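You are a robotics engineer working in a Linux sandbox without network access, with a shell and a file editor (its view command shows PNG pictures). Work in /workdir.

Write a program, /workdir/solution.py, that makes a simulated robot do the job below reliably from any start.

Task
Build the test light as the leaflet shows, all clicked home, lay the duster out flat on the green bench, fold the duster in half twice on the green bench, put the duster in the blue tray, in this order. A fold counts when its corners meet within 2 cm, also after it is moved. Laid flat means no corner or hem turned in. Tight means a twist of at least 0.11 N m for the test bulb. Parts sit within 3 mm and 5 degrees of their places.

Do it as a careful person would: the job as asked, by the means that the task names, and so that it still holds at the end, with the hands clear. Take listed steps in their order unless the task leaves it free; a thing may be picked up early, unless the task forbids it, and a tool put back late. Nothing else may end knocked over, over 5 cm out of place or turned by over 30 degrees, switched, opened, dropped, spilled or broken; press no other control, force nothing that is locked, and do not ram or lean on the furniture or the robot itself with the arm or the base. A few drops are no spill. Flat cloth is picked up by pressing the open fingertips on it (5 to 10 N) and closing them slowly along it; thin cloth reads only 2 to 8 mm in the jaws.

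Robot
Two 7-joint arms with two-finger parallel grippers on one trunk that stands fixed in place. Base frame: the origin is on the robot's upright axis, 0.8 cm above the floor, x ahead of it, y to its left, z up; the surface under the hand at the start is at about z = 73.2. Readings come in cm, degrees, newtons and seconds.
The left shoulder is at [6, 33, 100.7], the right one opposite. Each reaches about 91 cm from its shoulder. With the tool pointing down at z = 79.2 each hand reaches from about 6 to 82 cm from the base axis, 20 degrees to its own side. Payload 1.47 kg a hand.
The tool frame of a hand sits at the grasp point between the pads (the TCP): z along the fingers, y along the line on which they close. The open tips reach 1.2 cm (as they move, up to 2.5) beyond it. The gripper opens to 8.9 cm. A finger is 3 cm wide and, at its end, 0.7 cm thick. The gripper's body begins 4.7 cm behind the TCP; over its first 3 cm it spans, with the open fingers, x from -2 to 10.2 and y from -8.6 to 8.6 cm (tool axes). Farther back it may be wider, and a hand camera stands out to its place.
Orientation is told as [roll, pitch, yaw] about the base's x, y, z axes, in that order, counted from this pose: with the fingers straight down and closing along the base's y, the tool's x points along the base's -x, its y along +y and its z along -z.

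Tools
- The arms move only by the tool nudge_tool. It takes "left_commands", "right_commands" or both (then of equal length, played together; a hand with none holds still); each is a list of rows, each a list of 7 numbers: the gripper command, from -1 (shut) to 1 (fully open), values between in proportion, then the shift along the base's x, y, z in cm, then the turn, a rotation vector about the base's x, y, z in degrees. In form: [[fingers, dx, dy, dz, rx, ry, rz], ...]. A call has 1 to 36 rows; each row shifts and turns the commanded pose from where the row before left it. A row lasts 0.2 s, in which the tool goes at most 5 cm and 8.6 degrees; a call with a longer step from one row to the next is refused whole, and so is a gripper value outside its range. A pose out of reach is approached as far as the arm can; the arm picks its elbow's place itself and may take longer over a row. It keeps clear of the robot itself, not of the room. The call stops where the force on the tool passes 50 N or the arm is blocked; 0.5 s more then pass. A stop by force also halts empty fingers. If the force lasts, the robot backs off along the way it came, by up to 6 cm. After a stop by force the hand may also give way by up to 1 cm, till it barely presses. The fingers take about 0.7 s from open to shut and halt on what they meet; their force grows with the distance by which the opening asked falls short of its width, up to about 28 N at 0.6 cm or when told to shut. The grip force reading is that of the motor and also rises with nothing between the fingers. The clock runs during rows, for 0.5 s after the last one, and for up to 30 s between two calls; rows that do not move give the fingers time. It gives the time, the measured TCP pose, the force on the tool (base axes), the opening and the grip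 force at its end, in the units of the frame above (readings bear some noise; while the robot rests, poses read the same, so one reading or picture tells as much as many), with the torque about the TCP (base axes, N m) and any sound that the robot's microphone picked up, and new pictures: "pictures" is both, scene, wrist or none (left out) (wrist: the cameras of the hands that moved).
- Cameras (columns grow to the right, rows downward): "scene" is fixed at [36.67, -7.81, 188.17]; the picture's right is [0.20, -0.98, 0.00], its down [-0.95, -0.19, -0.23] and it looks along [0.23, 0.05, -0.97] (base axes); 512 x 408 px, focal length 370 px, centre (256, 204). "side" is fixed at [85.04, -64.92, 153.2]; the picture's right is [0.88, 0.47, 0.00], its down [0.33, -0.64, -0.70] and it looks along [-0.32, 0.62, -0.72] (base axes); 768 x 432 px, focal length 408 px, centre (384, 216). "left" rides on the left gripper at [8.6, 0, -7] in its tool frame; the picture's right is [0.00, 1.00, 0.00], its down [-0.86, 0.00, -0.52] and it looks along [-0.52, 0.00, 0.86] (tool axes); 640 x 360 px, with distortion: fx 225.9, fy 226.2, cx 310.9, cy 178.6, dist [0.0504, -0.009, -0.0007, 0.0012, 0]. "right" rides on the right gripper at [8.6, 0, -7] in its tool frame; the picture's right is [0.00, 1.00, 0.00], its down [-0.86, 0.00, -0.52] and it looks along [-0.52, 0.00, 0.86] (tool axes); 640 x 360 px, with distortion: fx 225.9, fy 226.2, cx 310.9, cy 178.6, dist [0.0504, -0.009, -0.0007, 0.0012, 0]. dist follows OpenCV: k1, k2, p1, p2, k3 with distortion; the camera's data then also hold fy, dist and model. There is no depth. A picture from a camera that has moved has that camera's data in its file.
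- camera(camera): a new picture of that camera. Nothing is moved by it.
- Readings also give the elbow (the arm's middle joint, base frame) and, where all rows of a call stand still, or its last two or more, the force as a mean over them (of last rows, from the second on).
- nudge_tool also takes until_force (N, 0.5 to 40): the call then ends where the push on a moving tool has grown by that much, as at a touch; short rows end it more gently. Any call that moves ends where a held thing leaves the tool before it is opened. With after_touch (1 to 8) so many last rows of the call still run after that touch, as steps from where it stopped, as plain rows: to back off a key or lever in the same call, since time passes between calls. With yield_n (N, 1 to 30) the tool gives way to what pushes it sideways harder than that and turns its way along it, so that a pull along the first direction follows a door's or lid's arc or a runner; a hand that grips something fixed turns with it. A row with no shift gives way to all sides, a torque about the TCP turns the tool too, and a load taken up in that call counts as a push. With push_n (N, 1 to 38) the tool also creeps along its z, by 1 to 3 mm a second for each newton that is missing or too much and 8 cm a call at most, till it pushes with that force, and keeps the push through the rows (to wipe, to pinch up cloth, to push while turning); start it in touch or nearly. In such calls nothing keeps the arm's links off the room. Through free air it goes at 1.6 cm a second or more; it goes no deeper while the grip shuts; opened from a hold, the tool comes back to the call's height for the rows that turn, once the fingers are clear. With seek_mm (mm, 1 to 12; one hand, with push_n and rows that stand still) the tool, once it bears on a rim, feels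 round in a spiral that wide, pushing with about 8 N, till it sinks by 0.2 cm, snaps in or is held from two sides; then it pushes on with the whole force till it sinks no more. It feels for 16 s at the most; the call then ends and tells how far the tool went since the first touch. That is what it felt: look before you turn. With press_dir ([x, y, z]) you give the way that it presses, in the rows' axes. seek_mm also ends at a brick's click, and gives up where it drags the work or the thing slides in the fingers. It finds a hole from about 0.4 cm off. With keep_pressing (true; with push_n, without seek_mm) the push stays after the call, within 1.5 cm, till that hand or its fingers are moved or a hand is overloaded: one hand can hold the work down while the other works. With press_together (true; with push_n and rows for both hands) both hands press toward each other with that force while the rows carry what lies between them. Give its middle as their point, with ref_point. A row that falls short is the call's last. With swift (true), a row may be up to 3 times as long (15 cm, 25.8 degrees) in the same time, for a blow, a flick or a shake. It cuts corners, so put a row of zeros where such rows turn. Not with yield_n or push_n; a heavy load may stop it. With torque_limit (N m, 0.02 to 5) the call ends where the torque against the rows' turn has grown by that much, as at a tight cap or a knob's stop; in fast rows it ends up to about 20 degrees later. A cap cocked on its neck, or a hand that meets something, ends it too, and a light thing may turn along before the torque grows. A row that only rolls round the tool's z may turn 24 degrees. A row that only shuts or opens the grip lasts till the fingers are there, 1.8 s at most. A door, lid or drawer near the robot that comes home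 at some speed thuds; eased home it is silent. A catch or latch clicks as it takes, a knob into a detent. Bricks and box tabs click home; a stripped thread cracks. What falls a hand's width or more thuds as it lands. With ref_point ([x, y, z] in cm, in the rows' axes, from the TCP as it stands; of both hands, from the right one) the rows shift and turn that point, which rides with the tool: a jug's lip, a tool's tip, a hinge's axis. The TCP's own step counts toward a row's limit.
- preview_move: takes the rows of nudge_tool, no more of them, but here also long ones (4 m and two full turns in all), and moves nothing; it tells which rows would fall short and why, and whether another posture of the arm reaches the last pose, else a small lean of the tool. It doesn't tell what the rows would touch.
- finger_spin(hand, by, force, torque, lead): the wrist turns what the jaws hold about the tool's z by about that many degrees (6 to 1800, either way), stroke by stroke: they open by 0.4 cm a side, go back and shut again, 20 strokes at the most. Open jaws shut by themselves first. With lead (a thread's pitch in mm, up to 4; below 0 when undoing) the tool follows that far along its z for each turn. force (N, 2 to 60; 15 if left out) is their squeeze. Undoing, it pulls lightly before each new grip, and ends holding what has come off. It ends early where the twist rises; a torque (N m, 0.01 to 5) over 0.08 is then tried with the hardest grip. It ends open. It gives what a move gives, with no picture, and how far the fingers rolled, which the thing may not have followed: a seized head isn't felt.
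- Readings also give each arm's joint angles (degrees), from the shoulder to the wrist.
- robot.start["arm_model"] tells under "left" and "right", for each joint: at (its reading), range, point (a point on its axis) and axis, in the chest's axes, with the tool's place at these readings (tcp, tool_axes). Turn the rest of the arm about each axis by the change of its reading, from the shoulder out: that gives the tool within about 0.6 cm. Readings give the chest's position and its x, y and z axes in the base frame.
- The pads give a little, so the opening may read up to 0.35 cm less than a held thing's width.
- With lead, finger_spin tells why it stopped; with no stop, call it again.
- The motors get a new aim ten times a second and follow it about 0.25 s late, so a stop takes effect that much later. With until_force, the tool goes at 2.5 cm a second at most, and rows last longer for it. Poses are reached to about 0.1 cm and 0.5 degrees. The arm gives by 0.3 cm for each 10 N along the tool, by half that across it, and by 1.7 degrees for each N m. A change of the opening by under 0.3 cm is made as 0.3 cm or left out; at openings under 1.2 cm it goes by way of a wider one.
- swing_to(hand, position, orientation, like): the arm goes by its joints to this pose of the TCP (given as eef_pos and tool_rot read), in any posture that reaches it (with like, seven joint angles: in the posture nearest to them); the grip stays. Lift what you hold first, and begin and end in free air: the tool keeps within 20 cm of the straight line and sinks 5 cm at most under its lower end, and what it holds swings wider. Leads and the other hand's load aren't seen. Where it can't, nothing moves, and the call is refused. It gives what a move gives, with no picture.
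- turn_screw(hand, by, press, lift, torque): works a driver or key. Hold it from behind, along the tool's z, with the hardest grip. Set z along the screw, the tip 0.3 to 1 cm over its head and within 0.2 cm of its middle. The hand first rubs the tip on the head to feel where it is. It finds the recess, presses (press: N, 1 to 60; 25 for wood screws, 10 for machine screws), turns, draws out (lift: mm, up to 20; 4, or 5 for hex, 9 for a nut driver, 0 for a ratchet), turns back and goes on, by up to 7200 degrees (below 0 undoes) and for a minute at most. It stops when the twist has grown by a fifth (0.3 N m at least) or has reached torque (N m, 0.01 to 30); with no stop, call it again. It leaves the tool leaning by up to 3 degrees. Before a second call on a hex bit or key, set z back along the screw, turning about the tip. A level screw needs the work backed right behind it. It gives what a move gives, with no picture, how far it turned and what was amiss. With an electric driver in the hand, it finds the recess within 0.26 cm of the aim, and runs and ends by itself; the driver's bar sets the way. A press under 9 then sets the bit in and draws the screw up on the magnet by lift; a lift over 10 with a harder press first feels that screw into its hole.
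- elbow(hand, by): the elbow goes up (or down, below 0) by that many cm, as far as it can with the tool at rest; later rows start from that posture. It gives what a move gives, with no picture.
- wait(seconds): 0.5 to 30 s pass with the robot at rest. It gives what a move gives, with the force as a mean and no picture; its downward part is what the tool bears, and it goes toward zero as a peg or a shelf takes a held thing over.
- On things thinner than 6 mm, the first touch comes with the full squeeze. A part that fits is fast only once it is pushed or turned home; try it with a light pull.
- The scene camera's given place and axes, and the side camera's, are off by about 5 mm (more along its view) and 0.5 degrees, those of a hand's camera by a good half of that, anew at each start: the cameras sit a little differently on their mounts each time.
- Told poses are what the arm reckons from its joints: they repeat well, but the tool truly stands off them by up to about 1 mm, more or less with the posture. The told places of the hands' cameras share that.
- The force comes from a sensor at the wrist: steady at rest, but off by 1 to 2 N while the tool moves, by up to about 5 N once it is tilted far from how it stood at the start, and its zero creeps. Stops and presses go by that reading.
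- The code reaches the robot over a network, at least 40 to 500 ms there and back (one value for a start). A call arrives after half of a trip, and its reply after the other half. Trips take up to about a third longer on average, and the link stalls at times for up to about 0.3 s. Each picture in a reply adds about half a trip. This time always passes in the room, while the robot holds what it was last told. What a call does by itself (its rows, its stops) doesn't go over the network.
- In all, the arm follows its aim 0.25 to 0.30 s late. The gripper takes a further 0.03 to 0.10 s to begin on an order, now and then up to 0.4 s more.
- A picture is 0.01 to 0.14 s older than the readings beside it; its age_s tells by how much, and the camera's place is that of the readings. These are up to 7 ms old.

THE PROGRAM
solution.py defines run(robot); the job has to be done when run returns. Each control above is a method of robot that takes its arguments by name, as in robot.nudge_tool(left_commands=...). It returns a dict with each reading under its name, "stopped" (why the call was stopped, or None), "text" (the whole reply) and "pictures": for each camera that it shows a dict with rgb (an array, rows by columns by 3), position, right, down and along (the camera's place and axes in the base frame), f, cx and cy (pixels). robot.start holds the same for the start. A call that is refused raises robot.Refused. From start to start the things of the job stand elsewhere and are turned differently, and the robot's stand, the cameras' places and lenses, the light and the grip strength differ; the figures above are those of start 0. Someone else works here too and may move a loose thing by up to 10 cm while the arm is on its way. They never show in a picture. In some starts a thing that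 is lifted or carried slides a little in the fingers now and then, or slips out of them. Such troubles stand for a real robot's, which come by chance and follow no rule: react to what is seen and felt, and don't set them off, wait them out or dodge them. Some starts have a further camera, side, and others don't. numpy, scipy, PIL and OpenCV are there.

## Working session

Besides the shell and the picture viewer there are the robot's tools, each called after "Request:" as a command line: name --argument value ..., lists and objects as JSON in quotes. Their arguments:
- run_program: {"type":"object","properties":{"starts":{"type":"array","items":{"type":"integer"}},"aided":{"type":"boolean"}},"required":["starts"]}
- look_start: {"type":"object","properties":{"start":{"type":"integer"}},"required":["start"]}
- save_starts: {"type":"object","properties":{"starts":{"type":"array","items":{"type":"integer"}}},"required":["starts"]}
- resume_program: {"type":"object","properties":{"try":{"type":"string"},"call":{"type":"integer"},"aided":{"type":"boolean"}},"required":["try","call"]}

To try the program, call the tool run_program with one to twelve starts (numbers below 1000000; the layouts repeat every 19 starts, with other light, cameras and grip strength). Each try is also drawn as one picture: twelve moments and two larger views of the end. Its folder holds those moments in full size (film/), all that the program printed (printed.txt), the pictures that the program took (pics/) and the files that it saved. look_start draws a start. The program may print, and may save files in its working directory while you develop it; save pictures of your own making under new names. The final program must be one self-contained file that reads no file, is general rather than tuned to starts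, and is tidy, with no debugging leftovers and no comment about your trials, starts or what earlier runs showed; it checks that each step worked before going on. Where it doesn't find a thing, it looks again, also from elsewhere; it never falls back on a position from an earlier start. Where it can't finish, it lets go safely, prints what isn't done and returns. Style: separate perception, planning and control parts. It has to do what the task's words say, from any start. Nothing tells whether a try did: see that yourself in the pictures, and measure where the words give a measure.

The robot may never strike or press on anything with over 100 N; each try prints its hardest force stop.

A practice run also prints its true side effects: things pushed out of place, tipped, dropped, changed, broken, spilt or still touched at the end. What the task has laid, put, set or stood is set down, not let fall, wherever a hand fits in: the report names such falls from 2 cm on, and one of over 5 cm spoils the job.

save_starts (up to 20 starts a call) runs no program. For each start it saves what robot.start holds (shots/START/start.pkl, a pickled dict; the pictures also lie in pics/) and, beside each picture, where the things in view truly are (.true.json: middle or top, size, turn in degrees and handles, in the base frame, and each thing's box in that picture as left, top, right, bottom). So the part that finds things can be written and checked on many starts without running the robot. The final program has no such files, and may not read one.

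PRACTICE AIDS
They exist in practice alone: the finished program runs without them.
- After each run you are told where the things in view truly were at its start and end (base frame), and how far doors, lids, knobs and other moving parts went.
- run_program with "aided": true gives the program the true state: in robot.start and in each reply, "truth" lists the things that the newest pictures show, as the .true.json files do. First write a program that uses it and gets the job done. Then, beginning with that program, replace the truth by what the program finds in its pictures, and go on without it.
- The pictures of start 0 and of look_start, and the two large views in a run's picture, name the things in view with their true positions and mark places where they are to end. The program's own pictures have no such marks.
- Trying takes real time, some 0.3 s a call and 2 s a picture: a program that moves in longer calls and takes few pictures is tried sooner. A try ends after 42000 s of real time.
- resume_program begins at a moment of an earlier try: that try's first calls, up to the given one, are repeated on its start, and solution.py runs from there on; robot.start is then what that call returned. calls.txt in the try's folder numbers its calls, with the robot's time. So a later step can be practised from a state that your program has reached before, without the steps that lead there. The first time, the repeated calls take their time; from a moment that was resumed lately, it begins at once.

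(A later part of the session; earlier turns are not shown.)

View /workdir/m.png

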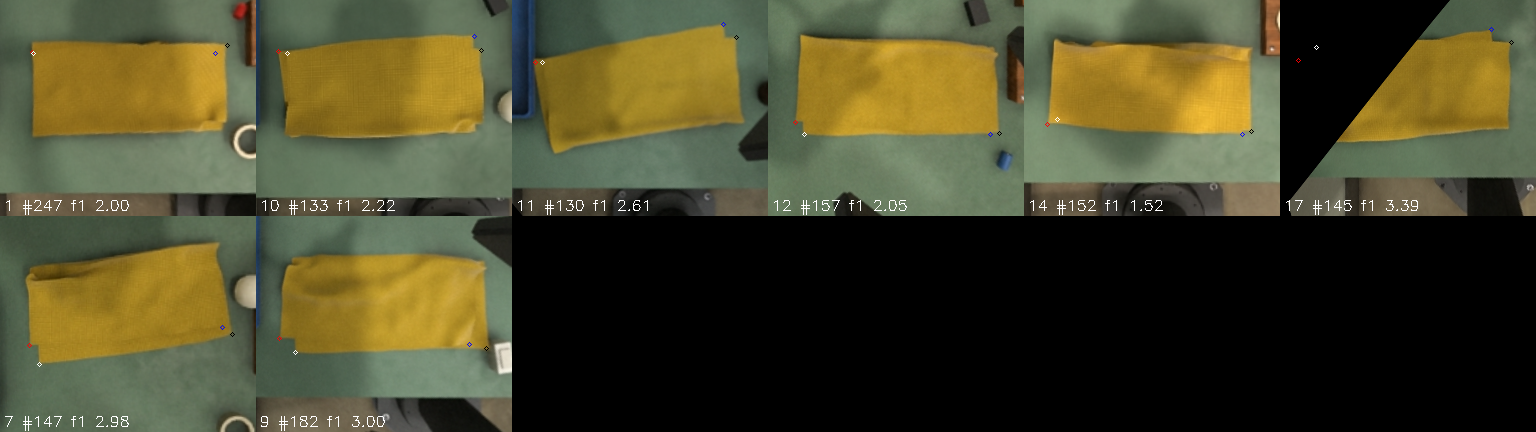

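```bash
cd /workdir && cat > /tmp/s.py <<'EOF'
import glob,pickle,numpy as np,sys
for d in sorted(glob.glob('/workdir/runs/%s*'%sys.argv[1])):
    o=[]
    for f in sorted(glob.glob(d+'/v/*.pkl')):
        t=pickle.load(open(f,'rb'))['truth'].get('duster')
        if not t: continue
        C=np.array(t['own_corners']); n=lambda i,j:np.linalg.norm(C[i]-C[j])
        if t['lies_open']>.9: s='%.2f skew %.1f (%.1f %.1f)'%(t['lies_open'],(n(0,2)-n(1,3))/1.414,n(0,2),n(1,3))
        elif o and .42<t['lies_open']<.6:
            a,b,c,e=(0,1,3,2) if n(0,1)>20 else (0,3,1,2); u=(C[b]-C[a])/n(a,b); s='side %.1f %.1f'%((C[c]-C[a])@u,(C[e]-C[b])@u)
        else: continue
        if s not in o: o.append(s)
    print(d[-8:],*o[-4:],sep=' | ')
EOF
python /tmp/s.py 072
```

```text
2_start1 | 0.97 skew 1.2 (39.2 37.6) | 0.98 skew 1.1 (39.2 37.7) | 0.98 skew 1.0 (39.2 37.8) | side 0.1 1.7
_start10 | 0.92 skew -0.0 (37.6 37.6) | 0.93 skew -1.4 (35.8 37.8) | 0.97 skew 0.3 (38.3 38.0) | side 1.2 0.8
_start11 | 0.96 skew 1.2 (39.1 37.4) | side 0.9 1.4
_start12 | 0.96 skew -0.1 (37.9 38.0) | 0.98 skew 0.1 (38.5 38.3) | side 1.3 1.3
_start14 | 0.97 skew 0.5 (38.7 37.9) | side 1.3 1.2
_start17 | 0.93 skew 1.0 (38.1 36.7) | 0.95 skew 1.1 (38.8 37.2) | side 2.8 2.5
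2_start7 | 0.97 skew 0.6 (38.7 37.8) | side 1.2 1.2
2_start9 | 0.92 skew 4.7 (38.6 32.0) | 0.92 skew 4.5 (39.1 32.8) | 0.96 skew 1.6 (39.2 36.8) | side 2.4 2.3
```

```bash
cd /workdir && cat dev/f2tab.py; python dev/f2tab.py 074 076 077 078 079 08 091; python - <<'EOF'
import glob,cv2,numpy as np,re
ims=[]
for r in sorted(glob.glob('/workdir/runs/074*')+glob.glob('/workdir/runs/091*')):
    L=[l for l in open(r+'/log.txt') if ' look ' in l]
    i=[j for j,l in enumerate(L) if ' f2 ' in l]
    if i: ims.append(cv2.resize(cv2.imread(r+'/top%02d.png'%i[0]),(200,200),interpolation=cv2.INTER_AREA))
ims+=[ims[0]*0]*(-len(ims)%8)
cv2.imwrite('/workdir/m.png',np.vstack([np.hstack(ims[i:i+8]) for i in range(0,len(ims),8)]))
EOF
```

```text
import glob,re,sys,numpy as np
np.set_printoptions(precision=1,suppress=True,linewidth=200)
for pat in sys.argv[1:]:
  for d in sorted(glob.glob('/workdir/runs/%s*'%pat)):
    L=open(d+'/log.txt').read().split('\n')
    for i,l in enumerate(L):
        if ' order ' not in l: continue
        out=[];o=re.findall(r'\d',l.split('order')[1])
        for m in L[i+1:]:
            if ' al ' in m:
                v=np.array(re.findall(r'-?\d+\.\d',m.split(' al ')[1]),float).reshape(3,4); tag=m.split()[1]
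                df=abs(v[0,:2].mean())-abs(v[0,2:].mean())
                out.append('%s %.1f'%(tag[:1] if tag[0]!='p' else tag[5:],df)+(' s%.1f'%(v[1,:2].mean()-v[1,2:].mean()) if tag[0]!='b' else ''))
            if ' look ' in m and ' f2 ' in m:
                v=np.array(re.findall(r'-?\d+\.\d',m.split('[[')[1]),float).reshape(2,4); v[1]=abs(v[1])
                print(d[14:].replace('_start',':'),''.join(o),' '.join(out),'| end %.1f'%(v[1,:2].mean()-v[1,2:].mean()),v[1]-v[1].mean(),v[0]-v[0].mean(),m.split(' f2 ')[1][:4]); break
074:1 2301 b 0.8 [0.32] 0.2 s-0.2 d 0.6 s0.9 | end 0.5 [-0.7  1.1 -0.3 -0.3] [-0.9  1.9 -0.9 -0. ] 3.28
074:10 1230 b 1.3 [0.23] 1.1 s0.6 d 0.7 s0.5 | end 0.7 [-0.5  1.2 -0.4 -0.3] [-0.1  0.5 -0.3 -0.2] 1.81
074:11 3210 b 0.8 [0.41] 0.6 s-0.3 d -0.5 s-0.4 | end -0.6 [-0.6  0.1  2.3 -1.7] [ 0.5  0.1  0.6 -1.2] 4.40
074:14 1230 b 0.6 [0.24] 0.7 s-0.8 d 0.8 s-0.6 | end 0.8 [-1.5  2.3 -0.2 -0.6] [-1.1  0.5  0.1  0.3] 4.06
074:17 1230 b 1.2 [1.12] 1.2 s-0.2 b 0.2 [1.12] 0.4 s0.0 b 2.6 [0.88] 2.8 s-0.7 b 0.4 [0.32] 0.7 s-0.4 d 1.2 s0.6 | end 1.1 [-0.4  1.5 -0.4 -0.6] [ 0.4  0.5 -0.  -0.9] 2.48
074:26 1230 b 1.5 [0.32] 1.0 s0.4 d 0.4 s-0.3 | end 0.4 [-0.7  1.  -0.2 -0.2] [-0.1 -0.3  0.2  0.1] 1.71
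074:29 1230 b 1.3 [0.4] 1.5 s-1.5 d 2.5 s-0.5 | end 2.5 [ 0.4  2.1 -0.4 -2. ] [-0.5 -0.2  1.8 -1.1] 4.21
074:33 1230 b 0.9 [0.34] -1.0 s-1.2 d -0.7 s-1.2 | end -0.6 [-0.7  0.   0.3  0.2] [-0.3 -1.   0.8  0.5] 1.87
074:35 1230 b 1.2 [0.23] 1.6 s0.7 d 1.6 s0.7 | end 1.6 [ 0.5  1.1 -0.1 -1.4] [ 0.8 -0.  -0.2 -0.5] 2.55
078:10 2103 b 1.5 [0.39] 0.9 s-2.0 d 1.1 s-0.4 | end 1.1 [ 0.8  0.3  0.1 -1.1] [ 0.9 -1.2 -0.4  0.6] 2.66
079:10 2103 b 1.4 [0.27] 0.8 s-1.9 d 0.8 s-1.3 | end 0.8 [ 0.4  0.4  0.2 -1.1] [-0.9 -0.3  0.8  0.5] 2.49
080:10 2103 b 1.8 [0.47] 1.8 s-0.7 d 2.8 s1.8 | end 2.4 [ 1.   1.3 -1.2 -1.2] [ 2.9 -0.5 -3.7  1.4] 6.86
082:10 2103 b 1.6 [0.43] 1.4 s-1.0 d 1.1 s-1.0 | end 1.1 [ 0.5  0.5  0.2 -1.3] [-0.7 -0.2  0.7  0.1] 2.06
084:10 2103 b 2.2 [0.62] 1.9 s1.8 b 0.9 [0.31] 1.1 s0.9 d -0.3 s-0.4 | end -0.3 [-0.4  0.   1.  -0.8] [ 0.1 -0.3 -0.4  0.7] 2.65
086:10 2103 b 1.5 [1.09] 1.9 s-0.0 b 0.8 [0.35] 2.0 s0.3 d 2.8 s0.6 | end 2.8 [ 1.4  1.4 -1.2 -1.6] [ 0.4  0.5 -1.   0. ] 3.09
087:10 0321 b 24.8 [0.47] 22.1 s1.4 t 11.0 s1.9 e -4.2 s2.4 o -3.6 s0.4 | end 1.2 [ 0.6  0.5 -1.8  0.6] [-0.1 -0.  -0.6  0.8] 13.9
088:10 0321 b 22.7 [0.7] 18.8 s3.1 t 8.8 s2.3 e 1.5 s1.2 o 0.5 s1.0 | end 2.6 [ 1.3  1.3 -3.1  0.5] [-0.5 -0.4  0.3  0.7] 5.46
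091:10 1230 b 0.7 [0.23] 0.9 s-0.5 d 0.6 s5.5 | end -1.2 [-1.7  0.6  0.2  1. ] [-3.2 -2.2  2.   3.3] 7.12
091:11 3210 b -2.3 [0.3] -1.2 s6.7 d -3.2 s0.7 | end 0.4 [ 0.9 -0.5 -0.8  0.5] [ 2.  -0.8 -0.4 -0.7] 8.40
091:14 1230 b -0.2 [0.31] -0.5 s-1.5 d 1.0 s-2.1 | end 1.1 [-0.7  1.8 -0.7 -0.5] [ 0.2  1.9 -1.  -1.1] 3.75
091:17 2103 b 0.1 [0.41] -0.6 s-0.5 d -2.5 s-3.3 | end -3.1 [-1.7 -1.4  2.9  0.3] [-1.5 -1.4  2.3  0.4] 5.97
091:20 2301 b 0.5 [0.25] 0.4 s-1.0 d 1.4 s-3.8 | end 1.7 [-0.8  2.5 -1.  -0.7] [ 1.1  2.5 -2.  -1.6] 5.81
091:26 1230 b 0.7 [0.36] 0.2 s-0.1 d -2.0 s-0.7 | end -2.2 [-4.1  2.   1.4  0.9] [ 4.6 -4.2 -2.5  2.2] 10.7
091:29 1230 b 0.1 [0.29] 0.3 s0.8 d -0.3 s0.9 | end -0.5 [-1.2  0.7  0.7 -0.2] [-0.6 -0.3  0.9  0.1] 2.46
091:30 3210 b 0.2 [0.35] 0.7 s1.5 d -0.3 s3.7 | end 0.0 [-0.4  0.3  0.1 -0.2] [ 2.9  0.9 -1.9 -2.1] 5.09
091:33 1230 b -0.4 [0.27] -0.4 s-1.6 d -0.1 s-0.4 | end 0.0 [-0.2  0.2  0.2 -0.2] [ 0.8 -0.3 -0.  -0.3] 1.36
091:36 1230 b 0.4 [0.36] 0.9 s-0.8 d 0.5 s-0.0 | end 0.4 [-0.8  1.1 -0.2 -0.2] [-0.3  0.3  0.4 -0.3] 2.02[ WARN:0@0.059] global loadsave.cpp:275 findDecoder imread_('/workdir/runs/091_start10/top07.png'): can't open/read file: check file path/integrity
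Traceback (most recent call last):
  File "<stdin>", line 6, in <module>
cv2.error: OpenCV(4.12.0) /io/opencv/modules/imgproc/src/resize.cpp:4208: error: (-215:Assertion failed) !ssize.empty() in function 'resize'
```

View /workdir/m.png

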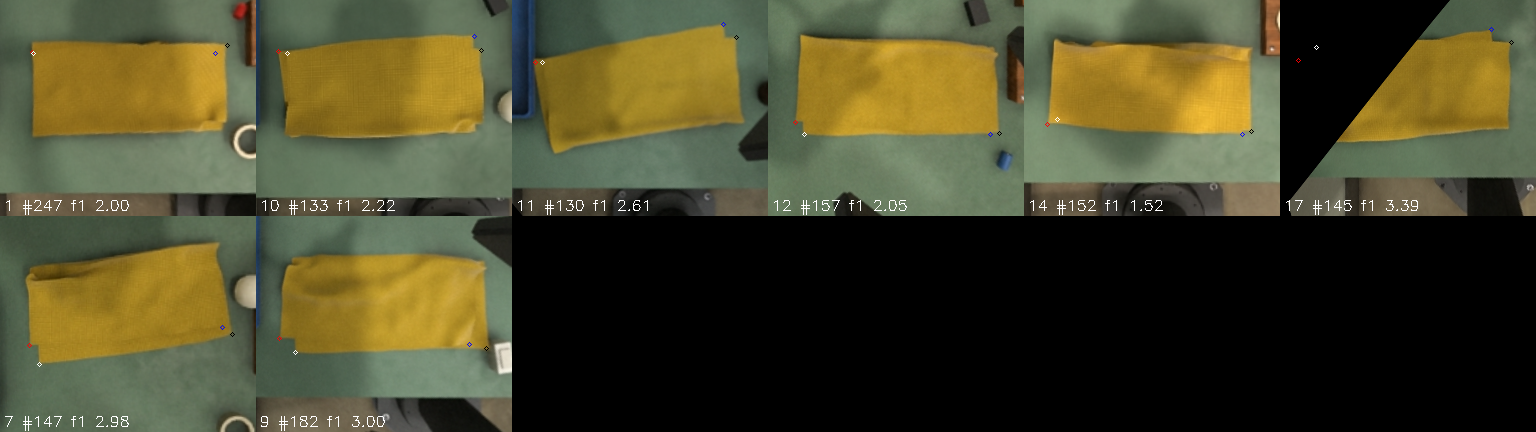

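```bash
cd /workdir
cat > /tmp/e.py <<'EOF'
import sys; sys.path.insert(0,'dev'); from ed import *
sub('55','''(land, F1[0]), (land, nip.top + 0.2), (land + nip.width / 2, nip.top + F1[2]), (land + 11, nip.top + F1[2]),
                                  (land + 11, 6)])''','''(land, F1[0]), (land, nip.top + 0.2), (land + 4, 6)])''')
sub('55','HEM_RUN + nip.tail + 0.3','HEM_RUN + 0.5')
sub('55','Nip(3.2, 0.3, 1.5, 6, 0.3)','Nip(3.2, -0.4, 1.6, 6, 0.3)')
sub('80','over, down, *stroke','over, down, clear')
block('80','        team.fingers(0, 0, 0, *np','    def find_hem','''        self.release(team, lay, down)
        team.move([raised(hand.pose, 3) for hand in team.hands], clear, step=1.5)

''')
sub('80','''            team = Team(*waiting)
            team.fingers(*np''','''            if len(lay.hands) > 1:
                Team(*lay.hands).fingers(1.3, 2.5, 4, 4)
                Team(*lay.hands).move([raised(hand.pose, 4) for hand in lay.hands], step=2)
                break
            team = Team(*waiting)
            team.fingers(*np''')
EOF
python /tmp/e.py; cat > dev/v.py <<'EOF'
F1[:]=[2.0,5,.3]; V=[0]
def release(f,team,lay,down):
    a=at_height(lay.along,0); v=V[0]
    if v==0:
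        team.fingers(1.3,2.5,4,5); D=shifted(down,.5*a); team.move(raised(D,3),opening=5,step=1.5); team.move(D,opening=1.3,step=1); team.fingers(1.3,1.3,1.3,push=5)
    if v in (1,3): team.fingers(0,0,0,*np.linspace(1.3,3.5,5),3.5,slide=a/2,push=5)
    if v==2: team.fingers(0,0,0,*np.linspace(1.3,8.8,12),8.8,slide=a/2,push=5)
    if v==3:
        D=np.array([tips_at(at_height(apply(p,[0,0,2.5])+2.25*a,.5),turn(2.5*np.cross(a,UP))@p[:3,:3],3.5) for p in down])
        team.move([raised(h.pose,1) for h in team.hands],raised(D,.7),D,step=1); team.fingers(3.5,3.5,3.5,*np.linspace(3.5,8.8,8),8.8,slide=a/2,push=5)
Folder.release=release
OUT=[]
def err(f):
    C=corners(f.hand.frame); a=f.lay.along; o=[]
    for t in sorted(f.tops,key=lambda t:t%2):
        b=[i for i in ((t+1)%4,(t-1)%4) if i not in f.tops][0]; e=C[t]-C[b]; n=np.array([-a[1],a[0]]); n*=-np.sign((C[t]-C.mean(0))[:2]@n); o+=[e[:2]@a,e[:2]@n]
    return ' '.join('%.1f'%x for x in o)
def rel(f,tag):
    if tag[:3] in('dow','ope'): OUT.append(tag[0]+' '+err(f))
    if tag[:3]=='pin': OUT.append(tag[5:])
def exp(robot):
    if robot.start['clock']>1: f=begin(robot,'074_start10/c101')
    else: c=Workcell(Link(robot)); c.find_bench(); c.use(c.right); f=Folder(c)
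    for i in range(14):
        d=_l(f)
        if is_flat(d): break
        f.spread(d)
    lay=plan_first_fold(f.scene,f.scene.space(),f.cell.hands,d.corners())
    for i in range(4):
        V[0]=(i+start_id())%4; OUT.clear(); tops=getattr(f,'tops',None)
        try: f.folds=[]; f.fold(d,lay,NIPS[0])
        except Mishap as e:
            log('RES',V[0],*OUT,e)
            if 'pinched' not in str(e): return
            f.folds=[lay.along]
        d=_l(f); log('RES',V[0],*OUT,'| e',err(f),'w',*np.diff(d.spans(lay.along))[[0,2,-1],0].round(1))
        held=d.corners(lay.along)[0]; held=held[np.argsort(-held[:,1])]
        lay=plan_lay(f.scene,f.scene.space(),f.cell.hands,held,held+27.4*d.axes(lay.along)[0],NIPS[0])
EOF
sed -i 's/if not f.folds: ORDER\[0\]=np.arange(4); f.tops=np.argsort(C@lay.along)\[:2\]/if not f.folds: ORDER[0]=np.arange(4); f.tops=np.argsort(C@lay.along)[:2] if d.area>600 else f.tops/' dev/trace.py; ./b.sh
```

```text
(no output)
```

Request:
resume_program --try "074_start10" --call 101 --aided true

```text
start 10: the program ran to its end; ended at 363 s after 67 calls; force stops 0; side effects: wl duster is still touched; picture: runs/097_start10/film.png
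truly, at the start (base frame, cm): skirt ring middle [42.9, -14.4, 73.9], turned -165.0 degrees; bulb holder middle [73.3, -5.7, 75.0], turned 55.0 degrees; test bulb middle [46.6, 0.5, 75.0], turned 160.0 degrees; switch module middle [69.5, -13.2, 74.2], turned 115.0 degrees; fuse bridge middle [62.4, 3.1, 73.7], turned 36.0 degrees; pilot neon middle [49.5, -9.0, 73.7], turned 156.0 degrees; probe terminal middle [60.5, -23.7, 73.7], turned 92.0 degrees; duster middle [54.9, 20.9, 74.7], its own corners [[49.1, 29.4, 73.1], [50.1, 19.6, 73.2], [55.7, 14.1, 75.4], [60.2, 25.5, 73.1]], 30% lying open; green bench top [65.2, -29.4, 73.0], turned -98.0 degrees; blue tray top [61.2, 45.5, 73.4], turned -98.0 degrees; solder reel middle [50.1, -39.3, 77.4], turned -98.0 degrees; folded beige shorts middle [46.5, -41.3, 75.4], turned -97.0 degrees; folded beige shorts middle [44.5, -42.5, 73.8], turned -100.0 degrees; leaflet middle [89.4, -8.0, 86.3], turned -93.0 degrees; red tape middle [42.4, -46.7, 77.2], turned -98.0 degrees; dish middle [67.5, -47.9, 74.1], turned -98.0 degrees
truly, at the end (base frame, cm): skirt ring middle [42.9, -14.4, 73.9], turned -165.0 degrees; bulb holder middle [73.3, -5.7, 75.0], turned 55.0 degrees; test bulb middle [47.5, -0.3, 75.0], turned -90.0 degrees; switch module middle [69.5, -13.2, 74.2], turned 115.0 degrees; fuse bridge middle [63.0, 1.5, 73.7], turned 1.0 degrees; pilot neon middle [49.5, -9.0, 73.7], turned 156.0 degrees; probe terminal middle [60.5, -23.7, 73.7], turned 92.0 degrees; duster middle [69.9, 18.2, 79.2], its own corners [[68.3, 33.3, 85.3], [72.6, 6.8, 84.7], [72.2, 7.0, 85.0], [58.5, 19.3, 73.1]], 25% lying open; green bench top [65.2, -29.4, 73.0], turned -98.0 degrees; blue tray top [61.2, 45.5, 73.4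], turned -98.0 degrees; blue tray middle [61.2, 45.5, 74.4], turned -98.0 degrees; leaflet middle [89.4, -8.0, 86.3], turned -93.0 degrees
```

```bash
cd /workdir && ./cl.sh 097 'RES|EXC|Error|SHORT|STOP'; python dev/last2.py 097 4
```

```text
== 097_start10 97 #3
RES 2 0.23 0.23 d 0.6 -0.2 -0.1 1.1 o 0.0 0.2 0.6 -0.1 | e 0.0 0.1 0.6 -0.2 w 12.0 13.9 13.4
RES 3 0.2 0.23 d 0.9 0.3 0.6 -0.1 o -2.5 0.0 -0.6 -0.1 | e -2.4 0.6 1.8 -0.4 w 14.3 13.9 12.5
RES 0 0.27 0.43 it doesnt lie as it should
```

View /workdir/m.png

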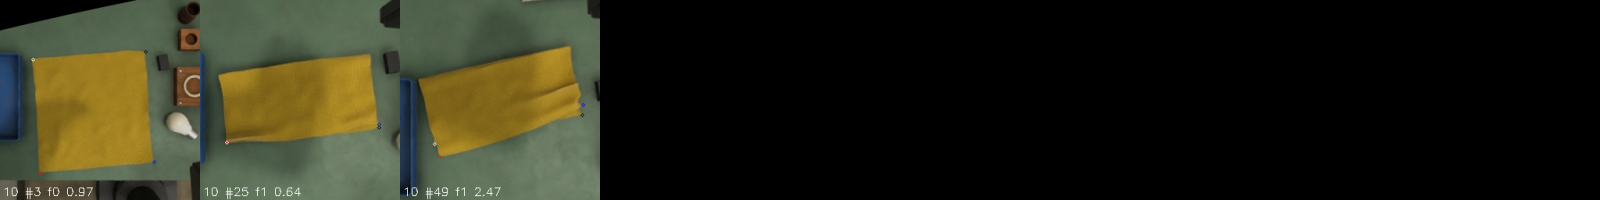

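```bash
cd /workdir
cat > /tmp/e.py <<'EOF'
s=open('dev/v.py').read()
i=s.index('def release'); j=s.index('Folder.release=')
s=s[:i]+'''def release(f,team,lay,down):
    a=at_height(lay.along,0); v=V[0]
    P=lambda w,x,t=0:np.array([tips_at(at_height(apply(p,[0,0,2.5])+(x+w/2)*a,apply(p,[0,0,2.5])[2]),turn(t*np.cross(a,UP))@p[:3,:3],w) for p in down])
    team.fingers(1.3,2.5,4,5); team.move(raised(down,3),step=1.5)
    if v in(0,3): D=P(1.3,-.2); team.move(raised(D,3),D,opening=1.3,step=1); team.fingers(1.3,1.3,1.3,push=5)
    if v==1: D=P(1.3,.5,4); team.move(raised(D,3),D,opening=1.3,step=1); team.fingers(1.3,1.3,1.3,*np.linspace(1.3,8.8,9),8.8,slide=a/2,push=5)
    if v==2:
        for w in (1.3,3,5,7): D=P(w,.5); team.move(raised(D,2.5),step=2); team.move(D,opening=w,step=1); team.fingers(w,w,w,push=5)
'''+s[j:]
s=s.replace("    lay=plan_first_fold(","    NIPS[0].width=2.6 if start_id()%4==3 else 3.2\n    lay=plan_first_fold(").replace("        held=d.corners(lay.along)[0];","        NIPS[0].width=2.6 if V[0]==2 else 3.2\n        held=d.corners(lay.along)[0];")
s+="        if not lay: return\n"
open('dev/v.py','w').write(s)
EOF
python /tmp/e.py; ./b.sh
```

```text
(no output)
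```

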